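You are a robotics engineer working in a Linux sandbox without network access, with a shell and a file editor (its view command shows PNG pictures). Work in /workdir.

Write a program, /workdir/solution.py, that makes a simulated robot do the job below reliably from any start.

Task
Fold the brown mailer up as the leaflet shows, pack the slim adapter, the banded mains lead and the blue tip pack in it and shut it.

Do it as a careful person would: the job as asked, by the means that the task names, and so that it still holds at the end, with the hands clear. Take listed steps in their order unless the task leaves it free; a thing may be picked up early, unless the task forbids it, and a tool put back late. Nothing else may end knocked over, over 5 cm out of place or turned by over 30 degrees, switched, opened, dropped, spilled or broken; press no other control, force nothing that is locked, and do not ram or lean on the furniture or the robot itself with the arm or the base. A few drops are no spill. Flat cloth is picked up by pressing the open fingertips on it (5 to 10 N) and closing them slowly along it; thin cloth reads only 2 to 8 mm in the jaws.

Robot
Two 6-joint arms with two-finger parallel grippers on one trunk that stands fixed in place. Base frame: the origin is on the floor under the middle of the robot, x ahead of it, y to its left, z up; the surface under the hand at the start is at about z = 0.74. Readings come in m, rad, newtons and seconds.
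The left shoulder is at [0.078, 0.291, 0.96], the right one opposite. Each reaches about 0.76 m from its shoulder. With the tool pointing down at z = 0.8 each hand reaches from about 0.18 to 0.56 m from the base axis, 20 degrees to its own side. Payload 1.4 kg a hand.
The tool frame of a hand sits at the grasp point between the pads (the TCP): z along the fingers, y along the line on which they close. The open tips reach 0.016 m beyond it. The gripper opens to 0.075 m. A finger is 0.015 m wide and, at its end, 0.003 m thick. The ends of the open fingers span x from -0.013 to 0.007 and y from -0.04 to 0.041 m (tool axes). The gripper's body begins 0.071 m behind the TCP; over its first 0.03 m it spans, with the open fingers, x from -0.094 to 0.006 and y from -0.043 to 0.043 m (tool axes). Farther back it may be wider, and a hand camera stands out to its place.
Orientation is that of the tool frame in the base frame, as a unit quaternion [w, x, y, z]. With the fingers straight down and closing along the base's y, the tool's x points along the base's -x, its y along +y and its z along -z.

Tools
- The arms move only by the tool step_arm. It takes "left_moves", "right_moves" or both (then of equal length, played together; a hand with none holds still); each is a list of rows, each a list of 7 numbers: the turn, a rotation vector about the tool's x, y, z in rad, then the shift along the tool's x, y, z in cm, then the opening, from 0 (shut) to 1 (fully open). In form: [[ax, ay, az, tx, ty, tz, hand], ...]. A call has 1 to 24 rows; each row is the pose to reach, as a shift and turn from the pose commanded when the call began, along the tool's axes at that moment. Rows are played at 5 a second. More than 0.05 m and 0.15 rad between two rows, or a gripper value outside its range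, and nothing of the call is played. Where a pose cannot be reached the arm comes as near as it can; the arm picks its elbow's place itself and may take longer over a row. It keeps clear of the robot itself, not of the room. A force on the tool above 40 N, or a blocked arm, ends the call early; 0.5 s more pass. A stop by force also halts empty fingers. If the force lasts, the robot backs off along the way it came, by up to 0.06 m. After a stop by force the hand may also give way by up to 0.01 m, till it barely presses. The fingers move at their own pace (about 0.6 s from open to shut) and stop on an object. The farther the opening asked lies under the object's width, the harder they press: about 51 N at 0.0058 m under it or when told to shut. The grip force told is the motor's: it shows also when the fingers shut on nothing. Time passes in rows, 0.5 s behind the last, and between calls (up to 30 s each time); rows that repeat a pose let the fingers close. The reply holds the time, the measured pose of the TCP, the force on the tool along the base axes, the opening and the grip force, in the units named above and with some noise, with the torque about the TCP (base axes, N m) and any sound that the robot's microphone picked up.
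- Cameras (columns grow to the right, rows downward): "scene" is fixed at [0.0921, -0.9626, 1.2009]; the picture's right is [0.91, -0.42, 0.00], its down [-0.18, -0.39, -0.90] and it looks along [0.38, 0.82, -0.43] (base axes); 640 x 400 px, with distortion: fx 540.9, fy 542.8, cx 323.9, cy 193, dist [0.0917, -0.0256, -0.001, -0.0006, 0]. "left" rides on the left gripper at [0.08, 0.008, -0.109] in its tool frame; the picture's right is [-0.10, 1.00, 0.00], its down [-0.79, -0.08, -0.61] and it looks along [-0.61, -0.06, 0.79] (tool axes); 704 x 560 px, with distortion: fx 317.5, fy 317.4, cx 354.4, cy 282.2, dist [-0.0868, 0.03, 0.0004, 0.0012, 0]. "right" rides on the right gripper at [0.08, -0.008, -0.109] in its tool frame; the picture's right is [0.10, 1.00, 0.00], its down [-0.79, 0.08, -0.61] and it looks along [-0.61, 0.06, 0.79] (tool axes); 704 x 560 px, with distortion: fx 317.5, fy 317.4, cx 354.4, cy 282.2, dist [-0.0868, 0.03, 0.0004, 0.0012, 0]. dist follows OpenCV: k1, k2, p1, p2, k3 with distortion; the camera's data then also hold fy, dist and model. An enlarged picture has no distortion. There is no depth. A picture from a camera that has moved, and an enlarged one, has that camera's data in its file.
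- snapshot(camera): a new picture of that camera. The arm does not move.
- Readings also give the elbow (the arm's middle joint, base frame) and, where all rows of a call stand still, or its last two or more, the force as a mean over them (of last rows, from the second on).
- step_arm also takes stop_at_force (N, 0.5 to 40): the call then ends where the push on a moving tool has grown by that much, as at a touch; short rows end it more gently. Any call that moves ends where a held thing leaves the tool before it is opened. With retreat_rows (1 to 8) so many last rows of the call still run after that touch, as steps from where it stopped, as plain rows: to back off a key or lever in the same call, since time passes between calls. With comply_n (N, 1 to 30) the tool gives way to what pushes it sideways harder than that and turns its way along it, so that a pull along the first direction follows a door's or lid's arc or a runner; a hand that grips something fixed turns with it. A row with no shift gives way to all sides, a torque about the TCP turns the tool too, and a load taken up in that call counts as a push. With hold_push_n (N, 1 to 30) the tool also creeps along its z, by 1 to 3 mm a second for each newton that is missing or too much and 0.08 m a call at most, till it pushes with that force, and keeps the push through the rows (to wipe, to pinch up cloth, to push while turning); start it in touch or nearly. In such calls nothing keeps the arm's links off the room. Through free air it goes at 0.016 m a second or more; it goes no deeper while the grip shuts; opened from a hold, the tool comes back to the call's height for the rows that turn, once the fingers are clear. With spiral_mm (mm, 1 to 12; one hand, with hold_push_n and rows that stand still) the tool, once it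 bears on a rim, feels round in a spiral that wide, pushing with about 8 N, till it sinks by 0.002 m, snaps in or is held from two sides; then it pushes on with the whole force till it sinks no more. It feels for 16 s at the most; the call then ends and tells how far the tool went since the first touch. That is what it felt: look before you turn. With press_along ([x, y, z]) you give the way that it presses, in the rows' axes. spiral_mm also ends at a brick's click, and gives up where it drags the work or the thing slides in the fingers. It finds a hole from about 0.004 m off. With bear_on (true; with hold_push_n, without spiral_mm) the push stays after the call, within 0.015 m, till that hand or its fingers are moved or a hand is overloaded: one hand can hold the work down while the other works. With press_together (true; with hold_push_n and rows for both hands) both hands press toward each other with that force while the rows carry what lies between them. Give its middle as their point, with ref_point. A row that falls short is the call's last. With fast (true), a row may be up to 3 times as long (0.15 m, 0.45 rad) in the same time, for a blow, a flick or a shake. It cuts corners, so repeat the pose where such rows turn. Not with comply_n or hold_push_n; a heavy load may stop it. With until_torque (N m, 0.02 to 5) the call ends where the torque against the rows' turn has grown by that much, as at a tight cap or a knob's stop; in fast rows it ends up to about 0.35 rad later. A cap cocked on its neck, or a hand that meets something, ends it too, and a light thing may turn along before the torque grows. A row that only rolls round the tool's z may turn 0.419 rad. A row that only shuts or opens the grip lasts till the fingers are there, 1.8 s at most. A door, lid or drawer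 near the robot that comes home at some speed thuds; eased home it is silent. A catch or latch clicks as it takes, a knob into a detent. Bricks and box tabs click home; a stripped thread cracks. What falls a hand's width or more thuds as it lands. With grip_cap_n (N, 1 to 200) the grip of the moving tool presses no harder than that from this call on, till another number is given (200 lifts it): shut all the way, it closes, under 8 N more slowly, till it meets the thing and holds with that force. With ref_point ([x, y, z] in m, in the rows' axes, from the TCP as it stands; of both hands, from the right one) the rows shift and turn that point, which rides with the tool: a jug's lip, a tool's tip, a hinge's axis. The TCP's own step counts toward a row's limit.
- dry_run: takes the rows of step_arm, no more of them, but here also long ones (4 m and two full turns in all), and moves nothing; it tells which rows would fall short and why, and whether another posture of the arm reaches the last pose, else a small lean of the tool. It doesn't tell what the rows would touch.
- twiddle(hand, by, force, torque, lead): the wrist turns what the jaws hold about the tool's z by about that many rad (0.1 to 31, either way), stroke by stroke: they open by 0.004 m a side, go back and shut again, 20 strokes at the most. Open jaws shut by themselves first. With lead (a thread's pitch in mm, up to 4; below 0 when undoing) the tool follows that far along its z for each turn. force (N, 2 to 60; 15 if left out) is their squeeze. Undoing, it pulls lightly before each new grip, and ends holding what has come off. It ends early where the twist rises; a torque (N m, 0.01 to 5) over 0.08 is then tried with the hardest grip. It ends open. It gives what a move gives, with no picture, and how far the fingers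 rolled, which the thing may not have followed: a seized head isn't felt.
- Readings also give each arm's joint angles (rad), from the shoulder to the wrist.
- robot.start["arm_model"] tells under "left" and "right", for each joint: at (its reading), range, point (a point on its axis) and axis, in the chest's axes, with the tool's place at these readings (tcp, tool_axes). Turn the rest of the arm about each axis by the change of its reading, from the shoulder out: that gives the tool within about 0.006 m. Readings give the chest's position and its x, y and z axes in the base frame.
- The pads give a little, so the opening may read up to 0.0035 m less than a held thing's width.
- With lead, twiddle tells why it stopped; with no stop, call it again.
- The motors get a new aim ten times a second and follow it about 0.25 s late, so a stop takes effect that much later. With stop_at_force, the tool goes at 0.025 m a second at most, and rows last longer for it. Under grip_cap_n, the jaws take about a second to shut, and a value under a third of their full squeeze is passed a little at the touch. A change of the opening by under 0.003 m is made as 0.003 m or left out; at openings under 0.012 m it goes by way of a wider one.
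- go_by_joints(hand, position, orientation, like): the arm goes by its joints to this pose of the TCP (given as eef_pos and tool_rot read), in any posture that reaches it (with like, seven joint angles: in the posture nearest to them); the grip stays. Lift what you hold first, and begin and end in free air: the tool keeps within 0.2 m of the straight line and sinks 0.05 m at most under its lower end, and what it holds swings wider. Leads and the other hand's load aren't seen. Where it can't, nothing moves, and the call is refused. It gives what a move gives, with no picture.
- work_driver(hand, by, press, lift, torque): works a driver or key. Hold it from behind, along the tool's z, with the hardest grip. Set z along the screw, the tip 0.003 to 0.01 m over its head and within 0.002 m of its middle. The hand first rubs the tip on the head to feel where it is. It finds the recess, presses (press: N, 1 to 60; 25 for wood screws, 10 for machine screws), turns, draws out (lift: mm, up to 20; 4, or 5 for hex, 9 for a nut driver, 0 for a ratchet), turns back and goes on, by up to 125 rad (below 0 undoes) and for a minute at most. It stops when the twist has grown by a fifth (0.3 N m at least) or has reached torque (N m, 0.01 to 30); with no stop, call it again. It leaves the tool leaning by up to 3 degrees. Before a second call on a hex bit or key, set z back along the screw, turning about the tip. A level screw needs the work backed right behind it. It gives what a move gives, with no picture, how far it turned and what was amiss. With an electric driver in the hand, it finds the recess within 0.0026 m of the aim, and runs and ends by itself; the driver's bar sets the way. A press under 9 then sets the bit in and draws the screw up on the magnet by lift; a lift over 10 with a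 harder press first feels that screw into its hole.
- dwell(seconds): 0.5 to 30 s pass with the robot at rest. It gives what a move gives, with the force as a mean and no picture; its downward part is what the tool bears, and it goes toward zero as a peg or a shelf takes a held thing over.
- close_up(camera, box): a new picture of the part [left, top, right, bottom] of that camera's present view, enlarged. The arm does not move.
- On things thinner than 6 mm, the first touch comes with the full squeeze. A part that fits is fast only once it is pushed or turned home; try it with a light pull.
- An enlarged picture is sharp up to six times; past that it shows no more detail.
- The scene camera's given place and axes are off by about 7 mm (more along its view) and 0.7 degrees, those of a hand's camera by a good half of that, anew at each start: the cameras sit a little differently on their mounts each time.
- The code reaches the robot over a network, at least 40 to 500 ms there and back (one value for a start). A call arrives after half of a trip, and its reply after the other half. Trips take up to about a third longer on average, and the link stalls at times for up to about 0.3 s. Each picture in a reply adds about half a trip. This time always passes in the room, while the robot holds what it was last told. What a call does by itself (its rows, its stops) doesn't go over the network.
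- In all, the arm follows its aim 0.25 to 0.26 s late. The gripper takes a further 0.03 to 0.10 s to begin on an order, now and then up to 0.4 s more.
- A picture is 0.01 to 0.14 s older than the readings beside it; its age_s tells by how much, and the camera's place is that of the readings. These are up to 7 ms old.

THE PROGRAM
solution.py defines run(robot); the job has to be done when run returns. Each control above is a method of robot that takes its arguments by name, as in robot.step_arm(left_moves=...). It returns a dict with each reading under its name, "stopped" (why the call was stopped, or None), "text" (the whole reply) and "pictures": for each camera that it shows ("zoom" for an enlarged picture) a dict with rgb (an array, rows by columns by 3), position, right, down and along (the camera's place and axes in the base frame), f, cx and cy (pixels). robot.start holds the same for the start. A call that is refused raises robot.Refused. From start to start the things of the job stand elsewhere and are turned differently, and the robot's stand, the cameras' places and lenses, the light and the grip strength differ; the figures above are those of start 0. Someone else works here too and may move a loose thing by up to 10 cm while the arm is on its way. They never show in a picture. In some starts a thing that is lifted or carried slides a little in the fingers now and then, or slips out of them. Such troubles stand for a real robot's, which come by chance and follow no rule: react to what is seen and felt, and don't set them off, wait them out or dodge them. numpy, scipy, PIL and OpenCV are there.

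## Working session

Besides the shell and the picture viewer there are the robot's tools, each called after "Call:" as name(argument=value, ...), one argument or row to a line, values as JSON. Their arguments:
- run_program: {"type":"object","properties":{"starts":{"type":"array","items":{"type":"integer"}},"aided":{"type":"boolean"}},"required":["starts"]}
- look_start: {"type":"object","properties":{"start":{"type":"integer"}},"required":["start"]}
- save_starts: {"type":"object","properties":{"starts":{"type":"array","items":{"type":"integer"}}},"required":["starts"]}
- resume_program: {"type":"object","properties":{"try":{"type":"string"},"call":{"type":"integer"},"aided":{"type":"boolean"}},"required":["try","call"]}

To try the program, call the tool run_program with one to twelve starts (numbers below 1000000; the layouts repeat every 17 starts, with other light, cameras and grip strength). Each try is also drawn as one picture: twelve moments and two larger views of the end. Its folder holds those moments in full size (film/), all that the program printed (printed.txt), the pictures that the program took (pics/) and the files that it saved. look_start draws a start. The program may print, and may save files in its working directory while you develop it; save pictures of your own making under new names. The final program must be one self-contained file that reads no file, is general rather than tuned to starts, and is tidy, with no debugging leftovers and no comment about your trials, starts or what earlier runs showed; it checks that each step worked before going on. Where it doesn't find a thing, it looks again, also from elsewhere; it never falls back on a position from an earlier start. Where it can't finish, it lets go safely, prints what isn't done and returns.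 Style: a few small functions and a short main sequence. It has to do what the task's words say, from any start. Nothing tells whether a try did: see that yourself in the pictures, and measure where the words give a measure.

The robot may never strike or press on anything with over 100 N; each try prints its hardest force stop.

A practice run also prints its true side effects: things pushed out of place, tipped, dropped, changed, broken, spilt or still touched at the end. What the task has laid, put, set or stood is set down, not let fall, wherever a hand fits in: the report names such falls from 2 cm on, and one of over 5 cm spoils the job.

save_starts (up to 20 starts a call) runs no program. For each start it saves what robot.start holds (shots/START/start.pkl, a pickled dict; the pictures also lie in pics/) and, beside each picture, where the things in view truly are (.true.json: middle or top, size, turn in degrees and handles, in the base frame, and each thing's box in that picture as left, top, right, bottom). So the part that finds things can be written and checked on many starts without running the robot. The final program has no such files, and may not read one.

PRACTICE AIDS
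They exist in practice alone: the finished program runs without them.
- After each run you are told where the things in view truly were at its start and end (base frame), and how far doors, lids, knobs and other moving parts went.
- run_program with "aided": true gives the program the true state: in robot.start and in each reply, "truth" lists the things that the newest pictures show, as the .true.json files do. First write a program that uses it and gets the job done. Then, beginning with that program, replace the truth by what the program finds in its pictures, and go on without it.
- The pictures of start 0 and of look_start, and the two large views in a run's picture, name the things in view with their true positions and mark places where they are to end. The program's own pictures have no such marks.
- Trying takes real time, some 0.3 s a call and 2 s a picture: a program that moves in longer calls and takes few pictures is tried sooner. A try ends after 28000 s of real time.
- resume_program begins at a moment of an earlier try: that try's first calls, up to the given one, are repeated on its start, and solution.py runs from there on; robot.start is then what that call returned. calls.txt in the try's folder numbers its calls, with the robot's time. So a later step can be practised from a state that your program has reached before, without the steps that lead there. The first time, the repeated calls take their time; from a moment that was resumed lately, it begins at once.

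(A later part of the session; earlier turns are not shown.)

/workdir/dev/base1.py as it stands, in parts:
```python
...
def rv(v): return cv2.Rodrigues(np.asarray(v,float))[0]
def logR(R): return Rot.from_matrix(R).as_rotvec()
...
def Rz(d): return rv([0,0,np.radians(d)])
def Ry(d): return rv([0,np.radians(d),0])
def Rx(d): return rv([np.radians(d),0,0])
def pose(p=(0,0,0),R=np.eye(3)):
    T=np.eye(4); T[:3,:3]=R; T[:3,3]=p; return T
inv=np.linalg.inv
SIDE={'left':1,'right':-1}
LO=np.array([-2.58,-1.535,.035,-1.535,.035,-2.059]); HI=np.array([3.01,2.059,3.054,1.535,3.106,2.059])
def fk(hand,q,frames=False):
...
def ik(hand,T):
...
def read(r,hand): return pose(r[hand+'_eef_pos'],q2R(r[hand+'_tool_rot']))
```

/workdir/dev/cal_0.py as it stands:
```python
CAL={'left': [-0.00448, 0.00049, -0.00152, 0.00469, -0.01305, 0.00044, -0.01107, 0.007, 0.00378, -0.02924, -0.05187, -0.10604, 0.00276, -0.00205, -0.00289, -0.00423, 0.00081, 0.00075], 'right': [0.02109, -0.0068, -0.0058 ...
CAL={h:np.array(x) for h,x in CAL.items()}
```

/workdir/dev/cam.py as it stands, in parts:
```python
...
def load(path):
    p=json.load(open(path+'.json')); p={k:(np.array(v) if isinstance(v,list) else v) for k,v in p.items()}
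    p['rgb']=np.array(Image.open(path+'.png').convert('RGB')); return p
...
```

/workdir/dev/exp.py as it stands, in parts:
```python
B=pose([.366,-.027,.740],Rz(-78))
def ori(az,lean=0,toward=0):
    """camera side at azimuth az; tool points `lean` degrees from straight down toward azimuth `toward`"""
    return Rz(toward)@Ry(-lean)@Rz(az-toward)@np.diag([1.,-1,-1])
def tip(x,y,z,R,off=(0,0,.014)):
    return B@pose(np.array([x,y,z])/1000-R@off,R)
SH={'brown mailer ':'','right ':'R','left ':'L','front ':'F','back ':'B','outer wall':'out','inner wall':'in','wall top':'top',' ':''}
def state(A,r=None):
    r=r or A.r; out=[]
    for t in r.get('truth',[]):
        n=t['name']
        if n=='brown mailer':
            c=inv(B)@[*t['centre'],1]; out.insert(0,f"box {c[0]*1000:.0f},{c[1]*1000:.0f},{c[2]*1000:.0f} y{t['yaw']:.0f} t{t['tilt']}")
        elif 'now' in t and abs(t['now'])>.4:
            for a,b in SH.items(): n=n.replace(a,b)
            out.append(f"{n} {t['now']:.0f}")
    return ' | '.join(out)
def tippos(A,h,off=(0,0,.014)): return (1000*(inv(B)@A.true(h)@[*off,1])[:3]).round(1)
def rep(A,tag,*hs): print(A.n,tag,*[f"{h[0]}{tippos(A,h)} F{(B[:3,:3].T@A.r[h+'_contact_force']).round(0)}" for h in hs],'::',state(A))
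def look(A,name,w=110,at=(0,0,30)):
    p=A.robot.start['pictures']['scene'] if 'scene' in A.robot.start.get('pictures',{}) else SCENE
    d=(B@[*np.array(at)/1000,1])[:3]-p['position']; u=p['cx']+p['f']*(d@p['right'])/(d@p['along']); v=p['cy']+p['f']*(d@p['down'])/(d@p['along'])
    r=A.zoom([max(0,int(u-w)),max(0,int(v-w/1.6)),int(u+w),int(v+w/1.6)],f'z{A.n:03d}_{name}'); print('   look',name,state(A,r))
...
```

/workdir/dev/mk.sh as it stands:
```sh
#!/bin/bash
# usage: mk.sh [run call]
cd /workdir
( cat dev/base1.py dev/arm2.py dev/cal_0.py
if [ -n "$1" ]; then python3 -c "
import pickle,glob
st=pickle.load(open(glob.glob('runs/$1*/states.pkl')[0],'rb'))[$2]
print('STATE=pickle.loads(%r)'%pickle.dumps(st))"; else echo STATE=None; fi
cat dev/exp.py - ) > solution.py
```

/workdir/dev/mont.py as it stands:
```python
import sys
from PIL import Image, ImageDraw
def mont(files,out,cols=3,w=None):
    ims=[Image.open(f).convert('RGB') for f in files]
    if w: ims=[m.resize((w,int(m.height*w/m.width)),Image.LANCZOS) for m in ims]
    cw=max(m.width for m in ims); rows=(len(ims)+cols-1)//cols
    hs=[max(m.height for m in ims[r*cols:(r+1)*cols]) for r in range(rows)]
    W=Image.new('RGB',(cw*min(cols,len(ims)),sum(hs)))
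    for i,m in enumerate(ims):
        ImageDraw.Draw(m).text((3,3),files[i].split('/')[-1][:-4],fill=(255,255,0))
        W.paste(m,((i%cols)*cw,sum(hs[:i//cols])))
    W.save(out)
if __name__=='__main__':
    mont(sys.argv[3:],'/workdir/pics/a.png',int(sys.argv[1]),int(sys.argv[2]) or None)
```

View /workdir/pics/a.png

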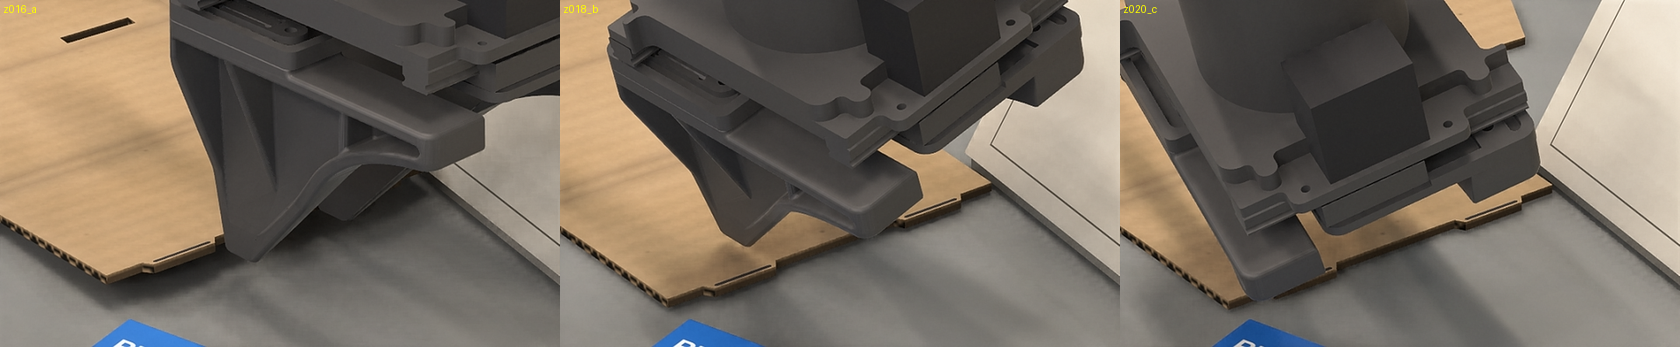

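```bash
cd /workdir/dev; cat > kfit.py <<'E'
from base1 import *
import glob
def jac(h,q):
    T=fk(h,q); J=np.zeros((6,6))
    for i in range(6):
        d=np.zeros(6); d[i]=1e-5; U=fk(h,q+d); J[:3,i]=(U-T)[:3,3]/1e-5; J[3:,i]=logR(U[:3,:3]@T[:3,:3].T)/1e-5
    return J
np.set_printoptions(precision=2)
for f in ['013','014']:
    for n,cmd,r in pickle.load(open(glob.glob(f'../runs/{f}*/trace.pkl')[0],'rb')):
        h='right'
        q=ik(h,read(r,h)); qc=ik(h,cmd[h])
        tau=jac(h,q).T@np.r_[r[h+'_contact_force'],r[h+'_ft_torque']]
        print(n,(1000*(q-qc)).round(0),tau,np.array(r[h+'_ft_torque']))
print(q, jac(h,q))
E
python3 kfit.py
```

```text
9 [  4. -28.  12.  30.  17.  19.] [ 0.03 -0.37  1.25  0.91 -0.04  0.18] [-0.08 -0.03 -0.04]
10 [ 10. -33.  25. 102. -32.  43.] [ 0.91 -1.17  1.93  1.79 -0.75  0.51] [-0.13  0.07 -0.1 ]
11 [ 16. -31.  39.  91. -33.  45.] [ 0.92 -0.54  2.11  1.7  -0.7   0.47] [-0.08  0.08 -0.08]
12 [ 12. -19.  35.  57. -27.  27.] [ 0.66  0.45  2.08  1.31 -0.45  0.3 ] [ 0.01  0.09 -0.01]
13 [ 11.  -9.  36.  47. -25.  25.] [ 0.98  0.29  1.76  1.11 -0.6   0.28] [ 0.03  0.02 -0.03]
14 [  9.  -0.  37.  35. -25.  25.] [ 0.72  0.91  2.2   1.2  -0.42  0.25] [ 0.07  0.03 -0.01]
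15 [  8.   9.  40.  24. -24.  24.] [ 0.44  1.23  2.01  0.94 -0.2   0.19] [ 0.08 -0.02 -0.03]
16 [  9.  17.  38.  19. -21.  23.] [ 0.59  1.32  1.89  0.84 -0.26  0.15] [0.08 0.   0.01]
17 [  8.  27.  34.  18. -21.  21.] [ 0.21  1.29  1.57  0.63 -0.07  0.1 ] [0.09 0.01 0.  ]
18 [  8.  37.  36.   8. -19.  20.] [ 0.28  1.52  1.49  0.52 -0.07  0.11] [ 0.05  0.03 -0.02]
19 [  8.  27.  21.   2. -19.  16.] [-0.16  0.77  0.47  0.11  0.09  0.03] [0.02 0.09 0.  ]
20 [  7.  29.  27. -20. -19.  12.] [ 0.01  0.79  0.39 -0.01  0.03  0.02] [ 0.05  0.01 -0.03]
21 [  7.  29.  25. -27. -16.  15.] [ 0.23  1.5   1.25  0.36 -0.02  0.08] [ 0.04  0.02 -0.03]
22 [  6.  27.  26. -28. -19.  12.] [-0.18  0.77  0.37 -0.04  0.1  -0.03] [0.1  0.02 0.01]
9 [  1. -27.  24. -23. -22. -18.] [ 0.32  1.01  2.06  1.26 -0.12  0.04] [ 0.07 -0.07  0.02]
10 [  2. -29.  -9.  16. -20.  -9.] [-0.13 -1.02 -0.85 -0.21 -0.07 -0.02] [0.05 0.03 0.03]
11 [  2. -36. -11.  25. -20.  -8.] [-0.02 -1.39 -0.68  0.02 -0.14 -0.01] [ 0.04 -0.14  0.01]
12 [-31. -20. -24.  36.  38. -30.] [-2.17 -3.57 -2.2  -0.14  0.67 -0.2 ] [ 0.04 -0.01  0.02]
13 [-33. -10. -24.  27.  57. -33.] [-2.01 -2.96 -2.13 -0.41  0.7  -0.3 ] [ 0.04 -0.05  0.09]
14 [-32.  -0. -21.  14.  63. -33.] [-2.17 -2.02 -1.48 -0.3   0.85 -0.29] [ 0.01 -0.03  0.06]
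15 [-33.  12. -21.   5.  67. -36.] [-2.41 -2.13 -2.76 -1.34  1.   -0.33] [-0.03  0.02  0.04]
16 [-34.  19. -14. -10.  69. -37.] [-2.21 -0.97 -1.98 -1.24  0.96 -0.38] [0.   0.01 0.09]
17 [-33.  29. -11. -21.  76. -34.] [-2.63 -0.68 -2.03 -1.44  1.15 -0.42] [0.02 0.   0.08]
18 [-35.  36.  -8. -30.  78. -37.] [-1.84 -0.26 -1.57 -1.3   0.82 -0.33] [ 0.02 -0.07  0.07]
19 [-34.  32.  -3. -34.  82. -36.] [-2.61 -0.45 -1.84 -1.43  1.21 -0.45] [-0.03 -0.06  0.09]
20 [-35.  36.   4. -46.  82. -39.] [-2.55  0.21 -0.7  -0.8   1.19 -0.4 ] [-0.02 -0.12  0.06]
21 [-35.  30.  10. -48.  82. -39.] [-2.46  0.63  0.03 -0.38  1.16 -0.39] [ 0.   -0.11  0.07]
22 [-32.  23.  22. -57.  85. -36.] [-2.19  0.26 -0.32 -0.49  1.06 -0.32] [-0.06 -0.1   0.03]
24 [  1. -30.  30. -12.  14.   8.] [ 0.69  0.49  1.73  1.28 -0.25  0.17] [-0.04 -0.05 -0.04]
[-0.05  0.74  1.61  0.72  1.36 -0.29] [[-0.01 -0.18 -0.37 -0.24 -0.01 -0.01]
 [ 0.39  0.01  0.02  0.01 -0.17  0.04]
 [ 0.   -0.37 -0.19  0.03 -0.02  0.01]
 [ 0.    0.05  0.05  0.05 -1.    0.07]
 [ 0.    1.    1.    1.    0.05  0.21]
 [ 1.    0.    0.    0.   -0.07 -0.97]]
```

```bash
cd /workdir; cat > dev/arm2.py <<'E'
def delta(x): return pose(x[:3],rv(x[3:6]))
def lerp(A,B,t):
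    return pose(A[:3,3]+t*(B[:3,3]-A[:3,3]),A[:3,:3]@rv(t*logR(A[:3,:3].T@B[:3,:3])))
FR=np.array([.006,.032,.019,.021,.018,.013]); BIAS=np.array([0,-.003,-.008,.002,0,0]); KP=np.array([80,80,80,10,10,10.])
TIP=np.array([0,0,.014,1])
def jac(h,q):
    F=fk(h,q,True); s=SIDE[h]; p=(F[6]@TIP)[:3]
    ax=[-s*F[0][:3,2],F[1][:3,1],F[2][:3,1],F[3][:3,1],s*F[4][:3,0],s*F[5][:3,2]]
    return np.array([np.cross(a,p-T[:3,3]) for a,T in zip(ax,F)]).T
class Arms:
    def __init__(s,robot,cal,state=None):
        s.robot=robot; s.r=robot.start; s.cal=cal
        s.cmd={h:read(s.r,h) for h in SIDE}; s.grip={h:min(1.,s.r[h+'_gripper_width']/.075) for h in SIDE}
        s.goal={h:s.true(h) for h in SIDE}; s.dir={h:np.zeros(6) for h in SIDE}; s.force={h:np.zeros(3) for h in SIDE}
        s.log=[]; s.trace=[]; s.n=0; s.states={}
        if state: s.cmd,s.grip,s.goal,s.dir,s.n=state[:5]
        if state and len(state)>5: s.force=state[5]
    def base(s,h):
        o=pose([.06,.3*SIDE[h],.96]); return o@delta(s.cal[h][:6])@inv(o)
    def q(s,h): return ik(h,read(s.r,h))
    def true(s,h): return s.base(h)@fk(h,s.q(h)+s.cal[h][6:12])
    def solve(s,h,T):
        q=ik(h,inv(s.base(h))@T); return None if q is None else q-s.cal[h][6:12]
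    def push(s,h):
        """force that the tip exerts, from the joints' deflection"""
        q=s.q(h); tau=KP*(ik(h,s.cmd[h])-q-BIAS-.5*FR*s.dir[h]); w=1/(KP*FR)
        return np.linalg.lstsq(jac(h,q).T*w[:,None],tau*w,rcond=None)[0]
    def call(s,name,**k):
        r=getattr(s.robot,name)(**k); s.n+=1
        if 'left_eef_pos' in r:
            s.r=r
            ex=[l for l in r['text'].split('\n') if not any(w in l[:32] for w in ('eef_pos','tool_rot','contact_force','mean force','ft_torque','gripper_','joint angles','_elbow','chest ','joints allow')) and not l.startswith('t: ')]
            if ex: print('   NOTE',s.n,ex)
        s.mark(); return r
    def mark(s): s.states[s.n]=(dict(s.cmd),dict(s.grip),dict(s.goal),dict(s.dir),s.n,dict(s.force))
    def move(s,paths,grip={},force={},step=.02,turn=.1,hold=1,least=1,relax=(),**opt):
        paths={h:(p if isinstance(p,list) else [p]) for h,p in paths.items()}
        N=max([len(p) for p in paths.values()]+[1])
        for h in {*force,*grip,*relax}-set(paths): paths[h]=[s.goal[h]]
        paths={h:p+p[-1:]*(N-len(p)) for h,p in paths.items()}
        goals=[]; prev=dict(s.goal)
        for i in range(N):
            n=least
            for h in paths:
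                D=inv(prev[h])@paths[h][i]
                n=max(n,int(np.ceil(np.linalg.norm((D@TIP-TIP)[:3])/step)),int(np.ceil(np.linalg.norm(logR(D[:3,:3]))/turn)))
            o=pose(TIP[:3])
            goals+=[{h:lerp(prev[h]@o,paths[h][i]@o,(k+1)/n)@inv(o) for h in paths} for k in range(n)]
            prev.update({h:paths[h][i] for h in paths})
        rows=[]; cmd=dict(s.cmd); dr=dict(s.dir); qp={h:s.solve(h,s.goal[h]) for h in paths}
        for i,goal in enumerate(goals):
            new={}; m=1; t=(i+1)/len(goals); F={h:s.force[h]*(1-t)+t*np.array(force.get(h,s.force[h])) for h in paths}
            for h in paths:
                q=s.solve(h,goal[h])
                if q is None or (q<LO).any() or (q>HI).any(): raise RuntimeError(f'unreachable {h} {i} {q} {goal[h][:3,3]}')
                dr[h]=s.dir[h]*(1-t) if h in relax else np.clip(dr[h]+(q-qp[h])/.003,-1,1); qp[h]=q
                new[h]=fk(h,np.clip(q+BIAS+FR*dr[h]+jac(h,q).T@F[h]/KP,LO,HI)); D=inv(cmd[h])@new[h]
                m=max(m,int(np.ceil(np.linalg.norm(D[:3,3])/.048)),int(np.ceil(np.linalg.norm(logR(D[:3,:3]))/.145)))
            for j in range(m): rows.append(({h:lerp(cmd[h],new[h],(j+1)/m) for h in paths},goal,dict(dr),F))
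            cmd.update(new)
        rows+=[rows[-1]]*hold
        s.grip.update(grip)
        for a in range(0,len(rows),24):
            k={}; part=rows[a:a+24]
            for h in paths:
                Ci=inv(s.cmd[h]); k[h+'_moves']=[[*map(float,logR((Ci@c[0][h])[:3,:3])),*map(float,100*(Ci@c[0][h])[:3,3]),float(s.grip[h])] for c in part]
            r=s.call('step_arm',**k,**opt)
            for a_,b_ in zip((s.cmd,s.goal,s.dir,s.force),part[-1]): a_.update(b_)
            if r['stopped']:
                print('STOPPED',r['stopped'])
                for h in paths: s.cmd[h]=read(r,h); s.goal[h]=s.true(h)
            s.mark(); s.trace.append((s.n,dict(s.cmd),{k:v for k,v in r.items() if k not in('pictures','text')}))
            if r['stopped']: break
        return r
    def dry(s,paths):
        k={}
        for h,P in paths.items():
            Ci=inv(s.cmd[h]); k[h+'_moves']=[[*map(float,logR((Ci@c)[:3,:3])),*map(float,100*(Ci@c)[:3,3]),float(s.grip[h])] for c in P]
        return s.call('dry_run',**k)['text']
    def snap(s,cam,tag=''):
        r=s.call('snapshot',camera=cam); p=r['pictures'][cam]
        s.log.append(dict(tag=tag,cam=cam,pic=p,r={k:v for k,v in s.r.items() if k not in('pictures','text','arm_model')},cmd=dict(s.cmd),truth=r.get('truth')))
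        return r
    def zoom(s,box,name,cam='scene'):
        r=s.call('close_up',camera=cam,box=box); Image.fromarray(r['pictures']['zoom']['rgb']).save(name+'.png'); return r
    def save(s): pickle.dump(s.trace,open('trace.pkl','wb')); pickle.dump(s.log,open('log.pkl','wb')); pickle.dump(s.states,open('states.pkl','wb'))
E
python3 - <<'E'
s=open('/workdir/dev/exp.py').read()
s=s.replace("F{(B[:3,:3].T@A.r[h+'_contact_force']).round(0)}","P{(B[:3,:3].T@A.push(h)).round(1)}")
s=s.replace("def state(","def fB(*f): return B[:3,:3]@f\ndef state(")
s=s.replace("print(A.n,tag,*[","print(A.n,tag,*[").replace("""f"{h[0]}{tippos(A,h)} P{(B[:3,:3].T@A.push(h)).round(1)}\"""","""f"{h[0]}({','.join('%.1f'%v for v in tippos(A,h))}) P({','.join('%.1f'%v for v in B[:3,:3].T@A.push(h))})\"""")
open('/workdir/dev/exp.py','w').write(s)
E
cat dev/base1.py dev/arm2.py > /tmp/t.py; cat >> /tmp/t.py <<'E'
q=np.array([.3,.7,1.6,.7,1.3,-.3])
for h in SIDE: print(np.abs(jac(h,q)-np.array([((fk(h,q+1e-6*e)-fk(h,q))@TIP)[:3]/1e-6 for e in np.eye(6)]).T).max())
E
python3 /tmp/t.py
dev/mk.sh 010 6 <<'EOF'
def main(A):
    RL=ori(-90,35,0)
    def P(y,z,lean,yaw=6,fwd=12): return tip(40,y,z,Rz(-yaw)@Rx(fwd)@ori(0,lean,180),off=(-.006,0,.014))
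    A.move({'left':[tip(-60,0,50,RL)],'right':[P(-142,40,0)]},grip={'left':0,'right':0})
    A.move({'left':[tip(-15,20,12,RL),tip(-15,20,3,RL)],'right':[P(-139,12,0),P(-139,5,0)]},step=.005); rep(A,'down','left','right')
    A.move({},force={'left':fB(0,0,-12)},least=4); rep(A,'press','left')
    A.move({'right':P(-139,-2,0)},step=.002); rep(A,'down','right')
    A.move({},force={'right':fB(0,3,0)},relax=['right'],least=4); rep(A,'push','right','left')
    A.move({'right':P(-134,-2,0)},force={'right':fB(0,7,0),'left':fB(0,-4,-12)},relax=['right'],least=4); rep(A,'push','right','left')
    for z in [2,6,10]:
        A.move({'right':P(-134,z,0)},step=.001,hold=0); rep(A,f'z{z}','right','left')
    look(A,'a',50,(40,-130,10))
    for l in [10,20,30]:
        A.move({'right':P(-134,10+l/10,l)},turn=.04,hold=0); rep(A,f'l{l}','right','left')
    look(A,'b',50,(40,-130,10))
EOF
```

```text
1.8890469574706081e-07
1.8890469574706081e-07
```

Call:
resume_program(
  try="010_start0",
  call=6,
  aided=true,
)

```text
start 0: the program ran to its end; ended at 47 s after 14 calls; force stops 0; side effects: sample box is still touched; picture: runs/017_start0/film.png
truly, at the start (base frame, m): brown mailer middle [0.366, -0.027, 0.741], turned -78.0 degrees; slim adapter middle [0.411, 0.278, 0.753], turned -7.0 degrees; brown mailer inside top [0.37, -0.026, 0.743], turned -78.0 degrees; banded mains lead middle [0.544, 0.354, 0.749], turned -165.0 degrees; blue tip pack middle [0.369, -0.336, 0.749], turned -59.0 degrees; brown mailer right front ear middle [0.299, -0.173, 0.741], turned to -0.0 degrees (shut 90.0, open 0.0); brown mailer right outer wall middle [0.395, -0.161, 0.741], turned to 0.0 degrees (shut 90.0, open 0.0); brown mailer front wall middle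 [0.27, -0.047, 0.741], turned to 0.0 degrees (shut 90.0, open 0.0); brown mailer left inner wall middle [0.321, 0.18, 0.741], turned to 0.0 degrees (shut 90.0, open 0.0); brown mailer left wall top middle [0.328, 0.144, 0.741], turned to 0.0 degrees (shut 90.0, open 0.0); brown mailer right wall top middle [0.403, -0.197, 0.741], turned to 0.0 degrees (shut 90.0, open 0.0); brown mailer left outer wall middle [0.336, 0.108, 0.741], turned to 0.0 degrees (shut 90.0, open 0.0); brown mailer left front ear middle [0.244, 0.079, 0.741], turned to -0.0 degrees (shut 90.0, open 0.0); brown mailer right inner wall middle [0.411, -0.233, 0.741], turned to 0.0 degrees (shut 90.0, open 0.0); brown mailer right back ear middle [0.488, -0.132, 0.741], turned to 0.0 degrees (shut 90.0, open 0.0); brown mailer left back ear middle [0.433, 0.12, 0.741], turned to 0.0 degrees (shut 90.0, open 0.0)
truly, at the end (base frame, m): brown mailer middle [0.388, -0.01, 0.741], turned -80.0 degrees; slim adapter middle [0.411, 0.278, 0.753], turned -7.0 degrees; brown mailer inside top [0.392, -0.009, 0.743], turned -80.0 degrees; banded mains lead middle [0.544, 0.354, 0.749], turned -165.0 degrees; blue tip pack middle [0.369, -0.336, 0.749], turned -59.0 degrees; brown mailer front wall middle [0.292, -0.027, 0.742], turned to 1.2 degrees (shut 90.0, open 0.0); brown mailer back wall middle [0.485, 0.007, 0.741], turned to 0.0 degrees (shut 90.0, open 0.0); brown mailer right front ear middle [0.316, -0.154, 0.742], turned to 0.0 degrees (shut 90.0, open 0.0); brown mailer left outer wall middle [0.364, 0.125, 0.741], turned to 0.0 degrees (shut 90.0, open 0.0); brown mailer left back ear middle [0.461, 0.134, 0.742], turned to 0.0 degrees (shut 90.0, open 0.0); brown mailer right outer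 wall middle [0.412, -0.145, 0.741], turned to 0.0 degrees (shut 90.0, open 0.0); brown mailer left wall top middle [0.357, 0.162, 0.742], turned to 0.0 degrees (shut 90.0, open 0.0); brown mailer left front ear middle [0.27, 0.1, 0.742], turned to -0.0 degrees (shut 90.0, open 0.0); brown mailer right back ear middle [0.506, -0.12, 0.742], turned to 0.2 degrees (shut 90.0, open 0.0); brown mailer lid middle [0.58, 0.024, 0.742], turned to -0.0 degrees (shut 90.0, open 0.0); brown mailer right wall top middle [0.419, -0.182, 0.742], turned to -0.0 degrees (shut 90.0, open 0.0)
truly, parts that move: brown mailer right front ear turns from 90 (shut) to 0 (open) degrees: -0 at the start, -0 to -0 on the way, 0 at the end; brown mailer right outer wall turns from 90 (shut) to 0 (open) degrees: 0 at the start, 0 to 0 on the way, 0 at the end; brown mailer front wall turns from 90 (shut) to 0 (open) degrees: 0 at the start, 0 to 1.7 on the way, 1.2 at the end; brown mailer left inner wall turns from 90 (shut) to 0 (open) degrees: 0 at the start, 0 to 0 on the way, 0 at the end; brown mailer left wall top turns from 90 (shut) to 0 (open) degrees: 0 at the start, 0 to 0 on the way, 0 at the end; brown mailer right wall top turns from 90 (shut) to 0 (open) degrees: 0 at the start, 0 to 0 on the way, -0 at the end; brown mailer left outer wall turns from 90 (shut) to 0 (open) degrees: 0 at the start, 0 to 0 on the way, 0 at the end; brown mailer left front ear turns from 90 (shut) to 0 (open) degrees: -0 at the start, -0 to -0 on the way, -0 at the end
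   B [0.388, -0.01, 0.741] -79.9
8 down l(-14.8,23.6,4.4) P(2.4,0.2,-3.0) r(45.7,-141.0,3.8) P(0.4,2.2,-4.8) :: box -0,0,1 y-80 t0
9 press l(-16.8,24.2,1.0) P(1.9,-0.0,-13.6) :: box -0,0,1 y-80 t0
10 down r(46.0,-141.2,-1.2) P(0.3,2.8,-6.4) :: box -0,0,1 y-80 t0
11 push r(47.0,-138.7,0.4) P(-0.5,3.6,-2.0) l(-16.8,24.2,1.0) P(2.1,0.0,-13.8) :: box -0,0,1 y-80 t0
12 push r(43.5,-129.6,1.1) P(0.3,7.1,-3.2) l(-16.8,22.1,0.9) P(2.0,-3.7,-13.7) :: box -0,0,1 y-80 t0
13 z2 r(43.7,-128.6,4.3) P(0.2,6.3,-1.1) l(-16.8,22.1,0.9) P(2.0,-3.7,-13.7) :: box -0,0,1 y-80 t0 | Fwall 2
14 z6 r(27.1,-99.3,22.3) P(0.1,2.1,-0.2) l(-16.7,22.1,0.9) P(1.9,-3.7,-13.6) :: box -0,0,1 y-80 t0 | Fwall 1
15 z10 r(24.8,-97.4,27.1) P(0.5,1.4,0.4) l(-16.7,22.1,0.9) P(1.9,-3.7,-13.6) :: box -0,0,1 y-80 t0 | Fwall 1
   look a box -0,0,1 y-80 t0 | Fwall 1
17 l10 r(29.5,-90.6,31.3) P(-1.6,4.1,-7.0) l(-16.7,22.1,0.9) P(1.9,-3.7,-13.6) :: box -0,0,1 y-80 t0 | Fwall 1
18 l20 r(31.7,-87.1,35.5) P(-2.4,3.9,-5.8) l(-16.7,22.0,0.9) P(1.8,-3.7,-13.5) :: box -0,0,1 y-80 t0 | Fwall 1
19 l30 r(34.0,-84.6,38.5) P(-0.8,0.9,-0.2) l(-16.7,22.0,0.9) P(1.8,-3.7,-13.5) :: box -0,0,1 y-80 t0 | Fwall 1
   look b box -0,0,1 y-80 t0 | Fwall 1
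```

```bash
cd /workdir; dev/mk.sh 010 6 <<'EOF'
def main(A):
    RL=ori(-90,30,0)
    def P(y,z,lean,yaw=6,fwd=12): return tip(40,y,z,Rz(-yaw)@Rx(fwd)@ori(0,lean,180),off=(-.006,0,.014))
    A.move({'left':[tip(-30,80,40,RL)],'right':[P(-138,40,0)]},grip={'left':0,'right':0})
    A.move({'left':[tip(20,115,12,RL),tip(20,115,3,RL)],'right':[P(-135,12,0),P(-135,5,0)]},step=.005); rep(A,'down','left','right')
    A.move({},force={'left':fB(0,0,-12)},least=4); rep(A,'press','left')
    A.move({'right':P(-135,-2,0)},step=.002); rep(A,'down','right')
    A.move({'right':P(-132,-2,0)},force={'right':fB(0,8,-3),'left':fB(0,-4,-12)},relax=['right'],least=6); rep(A,'push','right','left')
    A.move({},force={'right':fB(0,7,0)},least=3); rep(A,'push','right','left')
    for z in [1,4,8,12]:
        A.move({'right':P(-132,z,0)},step=.0007,hold=0); rep(A,f'z{z}','right','left')
    look(A,'a',50,(40,-130,10))
    for l in [10,20,30]:
        A.move({'right':P(-132,12+l/10,l)},turn=.04,hold=0); rep(A,f'l{l}','right','left')
    look(A,'b',50,(40,-130,10))
EOF
```

```text
(no output)
```

Call:
resume_program(
  try="010_start0",
  call=6,
  aided=true,
)

```text
start 0: the program ran to its end; ended at 51 s after 15 calls; force stops 0; side effects: sample box back is still touched; picture: runs/018_start0/film.png
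truly, at the start (base frame, m): brown mailer middle [0.366, -0.027, 0.741], turned -78.0 degrees; slim adapter middle [0.411, 0.278, 0.753], turned -7.0 degrees; brown mailer inside top [0.37, -0.026, 0.743], turned -78.0 degrees; banded mains lead middle [0.544, 0.354, 0.749], turned -165.0 degrees; blue tip pack middle [0.369, -0.336, 0.749], turned -59.0 degrees; brown mailer right front ear middle [0.299, -0.173, 0.741], turned to -0.0 degrees (shut 90.0, open 0.0); brown mailer right outer wall middle [0.395, -0.161, 0.741], turned to 0.0 degrees (shut 90.0, open 0.0); brown mailer front wall middle [0.27, -0.047, 0.741], turned to 0.0 degrees (shut 90.0, open 0.0); brown mailer left inner wall middle [0.321, 0.18, 0.741], turned to 0.0 degrees (shut 90.0, open 0.0); brown mailer left wall top middle [0.328, 0.144, 0.741], turned to 0.0 degrees (shut 90.0, open 0.0); brown mailer right wall top middle [0.403, -0.197, 0.741], turned to 0.0 degrees (shut 90.0, open 0.0); brown mailer left outer wall middle [0.336, 0.108, 0.741], turned to 0.0 degrees (shut 90.0, open 0.0); brown mailer left front ear middle [0.244, 0.079, 0.741], turned to -0.0 degrees (shut 90.0, open 0.0); brown mailer right inner wall middle [0.411, -0.233, 0.741], turned to 0.0 degrees (shut 90.0, open 0.0); brown mailer right back ear middle [0.488, -0.132, 0.741], turned to 0.0 degrees (shut 90.0, open 0.0); brown mailer left back ear middle [0.433, 0.12, 0.741], turned to 0.0 degrees (shut 90.0, open 0.0)
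truly, at the end (base frame, m): brown mailer middle [0.388, -0.01, 0.742], turned -80.0 degrees; slim adapter middle [0.411, 0.278, 0.753], turned -7.0 degrees; brown mailer inside top [0.392, -0.009, 0.743], turned -80.0 degrees; banded mains lead middle [0.544, 0.354, 0.749], turned -165.0 degrees; blue tip pack middle [0.369, -0.336, 0.749], turned -59.0 degrees; brown mailer back wall middle [0.485, 0.007, 0.741], turned to -0.0 degrees (shut 90.0, open 0.0); brown mailer front wall middle [0.292, -0.027, 0.742], turned to 0.9 degrees (shut 90.0, open 0.0); brown mailer lid middle [0.58, 0.024, 0.742], turned to 0.1 degrees (shut 90.0, open 0.0); brown mailer right front ear middle [0.316, -0.153, 0.742], turned to -0.0 degrees (shut 90.0, open 0.0); brown mailer right back ear middle [0.506, -0.12, 0.742], turned to 0.2 degrees (shut 90.0, open 0.0); brown mailer right lid wing middle [0.601, -0.091, 0.742], turned to 0.2 degrees (shut 90.0, open 0.0); brown mailer left back ear middle [0.461, 0.134, 0.742], turned to 0.1 degrees (shut 90.0, open 0.0); brown mailer right outer wall middle [0.412, -0.145, 0.742], turned to 0.0 degrees (shut 90.0, open 0.0); brown mailer left lid wing middle [0.56, 0.14, 0.742], turned to 0.1 degrees (shut 90.0, open 0.0); brown mailer right wall top middle [0.419, -0.182, 0.742], turned to -0.0 degrees (shut 90.0, open 0.0); brown mailer tuck flap middle [0.671, 0.04, 0.742], turned to -0.0 degrees (shut 90.0, open 0.0)
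truly, parts that move: brown mailer right front ear turns from 90 (shut) to 0 (open) degrees: -0 at the start, -0 to -0 on the way, -0 at the end; brown mailer right outer wall turns from 90 (shut) to 0 (open) degrees: 0 at the start, 0 to 0 on the way, 0 at the end; brown mailer front wall turns from 90 (shut) to 0 (open) degrees: 0 at the start, 0 to 0.9 on the way, 0.9 at the end; brown mailer left inner wall turns from 90 (shut) to 0 (open) degrees: 0 at the start, 0 to 0 on the way, 0 at the end; brown mailer left wall top turns from 90 (shut) to 0 (open) degrees: 0 at the start, 0 to 0 on the way, 0 at the end; brown mailer right wall top turns from 90 (shut) to 0 (open) degrees: 0 at the start, 0 to 0 on the way, -0 at the end; brown mailer left outer wall turns from 90 (shut) to 0 (open) degrees: 0 at the start, 0 to 0 on the way, 0 at the end; brown mailer left front ear turns from 90 (shut) to 0 (open) degrees: -0 at the start, -0 to -0 on the way, -0 at the end
   B [0.388, -0.01, 0.741] -79.9
8 down l(18.3,115.9,4.4) P(1.5,0.3,-2.0) r(46.3,-136.2,4.1) P(0.1,1.5,-2.8) :: box -0,0,1 y-80 t0
9 press l(16.4,115.2,0.8) P(1.5,0.4,-13.3) :: box -0,0,2 y-80 t0
10 down r(47.1,-136.8,-1.2) P(-0.0,1.9,-3.9) :: box -0,0,2 y-80 t0
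11 push r(48.2,-129.0,1.0) P(-0.5,7.9,-5.1) l(16.5,113.2,0.4) P(1.5,-3.4,-13.3) :: box -0,0,2 y-80 t0
12 push r(48.1,-128.9,1.2) P(-0.5,7.0,-2.2) l(16.4,113.2,0.4) P(1.6,-3.4,-13.3) :: box -0,0,2 y-80 t0
13 z1 r(48.1,-128.2,2.3) P(-0.4,5.6,1.2) l(16.4,113.2,0.4) P(1.6,-3.4,-13.3) :: box -0,0,2 y-80 t0
14 z4 r(48.1,-127.9,5.6) P(-0.5,5.5,1.7) l(16.5,113.2,0.4) P(1.5,-3.4,-13.3) :: box -0,0,3 y-80 t1 | Bwall 1
15 z8 r(47.9,-128.0,10.4) P(-0.4,5.7,1.1) l(16.5,113.2,0.4) P(1.5,-3.4,-13.3) :: box -0,0,4 y-80 t2 | Bwall 2
16 z12 r(47.7,-127.6,13.2) P(-0.3,5.4,1.6) l(16.5,113.3,0.4) P(1.6,-3.4,-13.3) :: box 0,1,5 y-80 t3 | Bwall 3 | Fwall 1
   look a box 0,1,5 y-80 t3 | Bwall 3 | Fwall 1
18 l10 r(29.6,-87.9,33.6) P(-1.1,1.9,-2.7) l(16.5,113.2,0.4) P(1.5,-3.4,-13.3) :: box -0,0,2 y-80 t0 | Fwall 1
19 l20 r(30.6,-85.6,37.1) P(-3.4,6.4,-9.8) l(16.5,113.2,0.4) P(1.5,-3.4,-13.3) :: box -0,0,2 y-80 t0 | Fwall 1
20 l30 r(33.9,-83.0,40.5) P(-2.1,3.0,-2.8) l(16.5,113.2,0.4) P(1.5,-3.4,-13.3) :: box -0,0,2 y-80 t0 | Fwall 1
   look b box -0,0,2 y-80 t0 | Fwall 1
```

```bash
cd /workdir; dev/mk.sh 014 9 <<'EOF'
def main(A):
    def P(x,z,lean=0): return tip(x,-34,z,Ry(lean)@ori(180),off=(.0065,0,.014))
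    A.move({'right':P(249,30),'left':tip(-40,0,50,ori(-90,35,0))},grip={'right':.5})
    A.move({'right':P(249,4)},step=.005); rep(A,'down','right')
    A.move({'right':P(249,-2)},step=.002); rep(A,'down','right')
    A.move({'right':P(243,-2)},force={'right':fB(-1,0,0)},relax=['right'],least=6); rep(A,'push','right')
    look(A,'a',30,(244,-34,5))
    A.move({},grip={'right':0},hold=5,grip_cap_n=25); rep(A,'grip','right'); print(A.r['right_gripper_width'],A.r['right_gripper_force'])
    look(A,'b',30,(244,-34,5))
    for z in [10,25,45]:
        A.move({'right':P(243,z)},force={'right':fB(0,0,0)},step=.003,hold=0); rep(A,f'z{z}','right'); print(A.r['right_gripper_width'])
    look(A,'c',90,(150,-34,5))
EOF
```

```text
(no output)
```

Call:
resume_program(
  try="014_start0",
  call=9,
  aided=true,
)

```text
start 0: the program ran to its end; ended at 54 s after 11 calls; force stops 0; side effects: none; picture: runs/019_start0/film.png
truly, at the start (base frame, m): brown mailer middle [0.366, -0.027, 0.741], turned -78.0 degrees; slim adapter middle [0.411, 0.278, 0.753], turned -7.0 degrees; brown mailer inside top [0.37, -0.026, 0.743], turned -78.0 degrees; banded mains lead middle [0.544, 0.354, 0.749], turned -165.0 degrees; blue tip pack middle [0.369, -0.336, 0.749], turned -59.0 degrees; brown mailer right front ear middle [0.299, -0.173, 0.741], turned to -0.0 degrees (shut 90.0, open 0.0); brown mailer right outer wall middle [0.395, -0.161, 0.741], turned to 0.0 degrees (shut 90.0, open 0.0); brown mailer front wall middle [0.27, -0.047, 0.741], turned to 0.0 degrees (shut 90.0, open 0.0); brown mailer left inner wall middle [0.321, 0.18, 0.741], turned to 0.0 degrees (shut 90.0, open 0.0); brown mailer left wall top middle [0.328, 0.144, 0.741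], turned to 0.0 degrees (shut 90.0, open 0.0); brown mailer right wall top middle [0.403, -0.197, 0.741], turned to 0.0 degrees (shut 90.0, open 0.0); brown mailer left outer wall middle [0.336, 0.108, 0.741], turned to 0.0 degrees (shut 90.0, open 0.0); brown mailer left front ear middle [0.244, 0.079, 0.741], turned to -0.0 degrees (shut 90.0, open 0.0); brown mailer right inner wall middle [0.411, -0.233, 0.741], turned to 0.0 degrees (shut 90.0, open 0.0); brown mailer right back ear middle [0.488, -0.132, 0.741], turned to 0.0 degrees (shut 90.0, open 0.0); brown mailer left back ear middle [0.433, 0.12, 0.741], turned to 0.0 degrees (shut 90.0, open 0.0)
truly, at the end (base frame, m): brown mailer middle [0.393, -0.012, 0.742], turned -80.0 degrees; slim adapter middle [0.411, 0.278, 0.753], turned -7.0 degrees; brown mailer inside top [0.397, -0.011, 0.743], turned -80.0 degrees; banded mains lead middle [0.544, 0.354, 0.749], turned -165.0 degrees; blue tip pack middle [0.369, -0.336, 0.749], turned -59.0 degrees; brown mailer right inner wall middle [0.43, -0.22, 0.742], turned to -0.0 degrees (shut 90.0, open 0.0); brown mailer right wall top middle [0.423, -0.184, 0.742], turned to -0.0 degrees (shut 90.0, open 0.0); brown mailer left outer wall middle [0.369, 0.123, 0.742], turned to -0.0 degrees (shut 90.0, open 0.0); brown mailer back wall middle [0.49, 0.005, 0.742], turned to -0.0 degrees (shut 90.0, open 0.0); brown mailer front wall middle [0.297, -0.029, 0.742], turned to 0.0 degrees (shut 90.0, open 0.0); brown mailer right outer wall middle [0.417, -0.147, 0.742], turned to 0.0 degrees (shut 90.0, open 0.0); brown mailer left back ear middle [0.466, 0.132, 0.742], turned to 0.0 degrees (shut 90.0, open 0.0); brown mailer left front ear middle [0.276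, 0.098, 0.742], turned to 0.0 degrees (shut 90.0, open 0.0); brown mailer left wall top middle [0.363, 0.16, 0.742], turned to 0.0 degrees (shut 90.0, open 0.0); brown mailer right front ear middle [0.32, -0.155, 0.742], turned to 0.0 degrees (shut 90.0, open 0.0); brown mailer left inner wall middle [0.357, 0.197, 0.742], turned to 0.0 degrees (shut 90.0, open 0.0)
truly, parts that move: brown mailer right front ear turns from 90 (shut) to 0 (open) degrees: -0 at the start, -0 to -0 on the way, 0 at the end; brown mailer right outer wall turns from 90 (shut) to 0 (open) degrees: 0 at the start, 0 to 0 on the way, 0 at the end; brown mailer front wall turns from 90 (shut) to 0 (open) degrees: 0 at the start, 0 to 0.1 on the way, 0 at the end; brown mailer left inner wall turns from 90 (shut) to 0 (open) degrees: 0 at the start, 0 to 0 on the way, 0 at the end; brown mailer left wall top turns from 90 (shut) to 0 (open) degrees: 0 at the start, 0 to 0 on the way, 0 at the end; brown mailer right wall top turns from 90 (shut) to 0 (open) degrees: 0 at the start, 0 to 0 on the way, -0 at the end; brown mailer left outer wall turns from 90 (shut) to 0 (open) degrees: 0 at the start, 0 to 0 on the way, -0 at the end; brown mailer left front ear turns from 90 (shut) to 0 (open) degrees: -0 at the start, -0 to -0 on the way, 0 at the end
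   B [0.393, -0.018, 0.741] -79.7
11 down r(254.8,-34.6,1.8) P(-0.2,0.6,-3.6) :: box 0,0,2 y-80 t0
12 down r(254.7,-35.1,-3.2) P(-0.2,0.8,-4.1) :: box 0,0,2 y-80 t0
13 push r(252.7,-34.1,-1.6) P(-2.6,1.2,-6.1) :: box 0,0,2 y-80 t0
   look a box 0,0,2 y-80 t0
15 grip r(250.0,-33.6,-1.5) P(-1.4,0.6,-2.4) :: box -6,1,2 y-80 t0
0.0001 0.1
   look b box -6,1,2 y-80 t0
17 z10 r(251.0,-32.4,11.8) P(-0.3,-0.0,0.1) :: box -6,1,2 y-80 t0
0.0001
18 z25 r(251.1,-32.2,26.5) P(-0.3,-0.0,0.1) :: box -6,1,2 y-80 t0
0.0001
19 z45 r(250.9,-32.2,46.5) P(-0.3,-0.1,0.3) :: box -6,1,2 y-80 t0
0.0001
   look c box -6,1,2 y-80 t0
```

```bash
cd /workdir; python3 dev/mont.py 2 700 runs/019_start0/z013*.png runs/019_start0/z015*.png
```

```text
(no output)
```

View /workdir/pics/a.png

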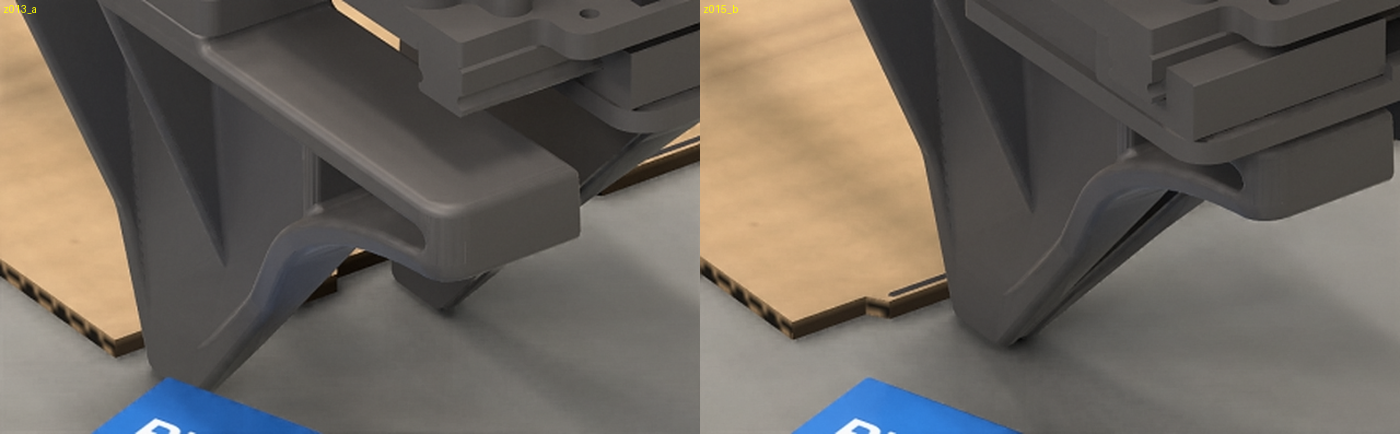

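```bash
cd /workdir; dev/mk.sh 014 9 <<'EOF'
def main(A):
    g=.7; w=37.5*g+1
    def P(x,z,roll,yaw,lean,piv=1,y=10):
        R=Rz(yaw)@Ry(lean)@Rx(roll)@ori(180)
        s=np.sign((ori(180)@[0,1,0])[1])*piv
        return tip(x,y,z,R,off=(.0065,s*w/1000,.014))
    def rp(t):
        s=np.sign((ori(180)@[0,1,0])[1])
        print(A.n,t,tippos(A,'right',(.0065,s*w/1000,.014)),tippos(A,'right',(.0065,-s*w/1000,.014)),(B[:3,:3].T@A.push('right')).round(1),state(A))
    A.move({'right':P(248,30,0,10,0)},grip={'right':g})
    A.move({'right':P(248,4,0,10,0)},step=.005); rp('down')
    A.move({'right':P(248,-3,0,10,0)},step=.002); rp('down')
    A.move({'right':P(242,-3,0,10,0)},force={'right':fB(-8,0,-1)},relax=['right'],least=6); rp('push')
    A.move({},force={'right':fB(-8,0,0)},least=2); rp('push')
    for k in [1,2,3,4,5,6]:
        A.move({'right':P(242,-3+k*2.6,2.4*k,10,0)},step=.0007,hold=0); rp(f'roll{k}')
    look(A,'a',40,(230,0,10))
    for k in [1,2,3,4]:
        A.move({'right':P(242,12.6,14.4,10-4*k,0)},turn=.02,hold=0); rp(f'yaw{k}')
    look(A,'b',40,(230,0,10))
EOF
```

```text
(no output)
```

Call:
resume_program(
  try="014_start0",
  call=9,
  aided=true,
)

```text
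start 0: the program ran to its end; ended at 61 s after 17 calls; force stops 0; side effects: sample box is still touched; sample box right inner is still touched; picture: runs/020_start0/film.png
truly, at the start (base frame, m): brown mailer middle [0.366, -0.027, 0.741], turned -78.0 degrees; slim adapter middle [0.411, 0.278, 0.753], turned -7.0 degrees; brown mailer inside top [0.37, -0.026, 0.743], turned -78.0 degrees; banded mains lead middle [0.544, 0.354, 0.749], turned -165.0 degrees; blue tip pack middle [0.369, -0.336, 0.749], turned -59.0 degrees; brown mailer right front ear middle [0.299, -0.173, 0.741], turned to -0.0 degrees (shut 90.0, open 0.0); brown mailer right outer wall middle [0.395, -0.161, 0.741], turned to 0.0 degrees (shut 90.0, open 0.0); brown mailer front wall middle [0.27, -0.047, 0.741], turned to 0.0 degrees (shut 90.0, open 0.0); brown mailer left inner wall middle [0.321, 0.18, 0.741], turned to 0.0 degrees (shut 90.0, open 0.0); brown mailer left wall top middle [0.328, 0.144, 0.741], turned to 0.0 degrees (shut 90.0, open 0.0); brown mailer right wall top middle [0.403, -0.197, 0.741], turned to 0.0 degrees (shut 90.0, open 0.0); brown mailer left outer wall middle [0.336, 0.108, 0.741], turned to 0.0 degrees (shut 90.0, open 0.0); brown mailer left front ear middle [0.244, 0.079, 0.741], turned to -0.0 degrees (shut 90.0, open 0.0); brown mailer right inner wall middle [0.411, -0.233, 0.741], turned to 0.0 degrees (shut 90.0, open 0.0); brown mailer right back ear middle [0.488, -0.132, 0.741], turned to 0.0 degrees (shut 90.0, open 0.0); brown mailer left back ear middle [0.433, 0.12, 0.741], turned to 0.0 degrees (shut 90.0, open 0.0)
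truly, at the end (base frame, m): brown mailer middle [0.393, -0.011, 0.741], turned -80.0 degrees; slim adapter middle [0.411, 0.278, 0.753], turned -7.0 degrees; brown mailer inside top [0.397, -0.011, 0.743], turned -80.0 degrees; banded mains lead middle [0.544, 0.354, 0.749], turned -165.0 degrees; blue tip pack middle [0.369, -0.336, 0.749], turned -59.0 degrees; brown mailer right inner wall middle [0.428, -0.22, 0.743], turned to 1.3 degrees (shut 90.0, open 0.0); brown mailer front wall middle [0.297, -0.027, 0.742], turned to 0.2 degrees (shut 90.0, open 0.0); brown mailer right wall top middle [0.422, -0.184, 0.742], turned to 1.1 degrees (shut 90.0, open 0.0); brown mailer back wall middle [0.49, 0.005, 0.742], turned to 0.0 degrees (shut 90.0, open 0.0); brown mailer right outer wall middle [0.416, -0.147, 0.742], turned to 0.1 degrees (shut 90.0, open 0.0); brown mailer left outer wall middle [0.37, 0.124, 0.742], turned to 0.0 degrees (shut 90.0, open 0.0); brown mailer left front ear middle [0.276, 0.1, 0.742], turned to 0.0 degrees (shut 90.0, open 0.0); brown mailer right front ear middle [0.319, -0.154, 0.742], turned to 0.0 degrees (shut 90.0, open 0.0); brown mailer left back ear middle [0.467, 0.132, 0.742], turned to 0.0 degrees (shut 90.0, open 0.0); brown mailer left wall top middle [0.364, 0.161, 0.742], turned to -0.0 degrees (shut 90.0, open 0.0); brown mailer right back ear middle [0.51, -0.122, 0.742], turned to 0.2 degrees (shut 90.0, open 0.0)
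truly, parts that move: brown mailer right front ear turns from 90 (shut) to 0 (open) degrees: -0 at the start, -0 to -0 on the way, 0 at the end; brown mailer right outer wall turns from 90 (shut) to 0 (open) degrees: 0 at the start, 0 to 0.8 on the way, 0.1 at the end; brown mailer front wall turns from 90 (shut) to 0 (open) degrees: 0 at the start, 0 to 0.2 on the way, 0.2 at the end; brown mailer left inner wall turns from 90 (shut) to 0 (open) degrees: 0 at the start, 0 to 0 on the way, 0 at the end; brown mailer left wall top turns from 90 (shut) to 0 (open) degrees: 0 at the start, 0 to 0 on the way, -0 at the end; brown mailer right wall top turns from 90 (shut) to 0 (open) degrees: 0 at the start, 0 to 5.6 on the way, 1.1 at the end; brown mailer left outer wall turns from 90 (shut) to 0 (open) degrees: 0 at the start, 0 to 0.1 on the way, 0 at the end; brown mailer left front ear turns from 90 (shut) to 0 (open) degrees: -0 at the start, -0 to -0 on the way, 0 at the end
   B [0.393, -0.018, 0.741] -79.7
11 down [248.3   9.3   3.3] [257.6 -44.4   3.6] [-0.   0.7 -3.4] box 0,0,1 y-80 t0
12 down [248.    8.1  -3.5] [257.3 -45.6  -3.1] [-0.   0.7 -3.4] box 0,0,1 y-80 t0
13 push [239.5   9.   -1.2] [248.7 -44.7  -1. ] [-8.   0.6 -4.6] box 0,0,1 y-80 t0
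14 push [239.2   9.1  -1.4] [248.1 -44.6  -1. ] [-7.8  0.6 -3.2] box 0,0,1 y-80 t0
15 roll1 [239.8  10.9   1.4] [248.5 -42.9  -0.6] [-7.2  0.2  1.1] box 0,0,1 y-79 t0 | Rin 0 | Rtop 0
16 roll2 [239.2  11.3   4.7] [247.8 -42.3   0.1] [-6.7 -0.6  3.5] box -1,0,1 y-79 t0 | Rin 2 | Rtop 2
17 roll3 [238.7  11.9   7.4] [246.9 -41.5   0.6] [-6.3 -1.   4.8] box -1,0,1 y-79 t0 | Rin 3 | Rtop 3
18 roll4 [238.2  12.2  11.6] [246.5 -40.9   2.4] [-6.6 -0.3  2. ] box -1,0,1 y-79 t0 | Rin 4 | Rtop 4 | Rout 1
19 roll5 [237.4  12.3  14.8] [245.5 -40.3   3.2] [-6.2 -1.   3.1] box -1,0,1 y-79 t0 | Rin 5 | Rtop 6 | Rout 1
20 roll6 [231.1   9.7  17.7] [241.3 -41.9   3.4] [-5.5 -0.4  2.1] box -2,0,1 y-80 t0 | Rin 2 | Rtop 2 | Rout 1
   look a box -3,1,1 y-80 t0 | Rin 2 | Rtop 2
22 yaw1 [232.5   9.2  17.3] [239.3 -43.    3.5] [-7.2  3.  -6.1] box -3,1,1 y-80 t0 | Rin 2 | Rtop 2 | Rout 1
23 yaw2 [235.    9.3  15.6] [238.5 -43.3   1.7] [-7.9  3.3 -6.9] box -4,1,1 y-80 t0 | Rin 2 | Rtop 2
24 yaw3 [237.9   8.8  15.7] [237.6 -43.9   1.8] [-8.3  3.5 -7. ] box -4,1,1 y-80 t0 | Rin 2 | Rtop 2
25 yaw4 [240.3   8.2  14. ] [236.2 -44.5   0.5] [-8.7  3.9 -7.3] box -6,1,1 y-80 t0 | Rin 1 | Rtop 1
   look b box -6,1,1 y-80 t0 | Rin 1 | Rtop 1
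```

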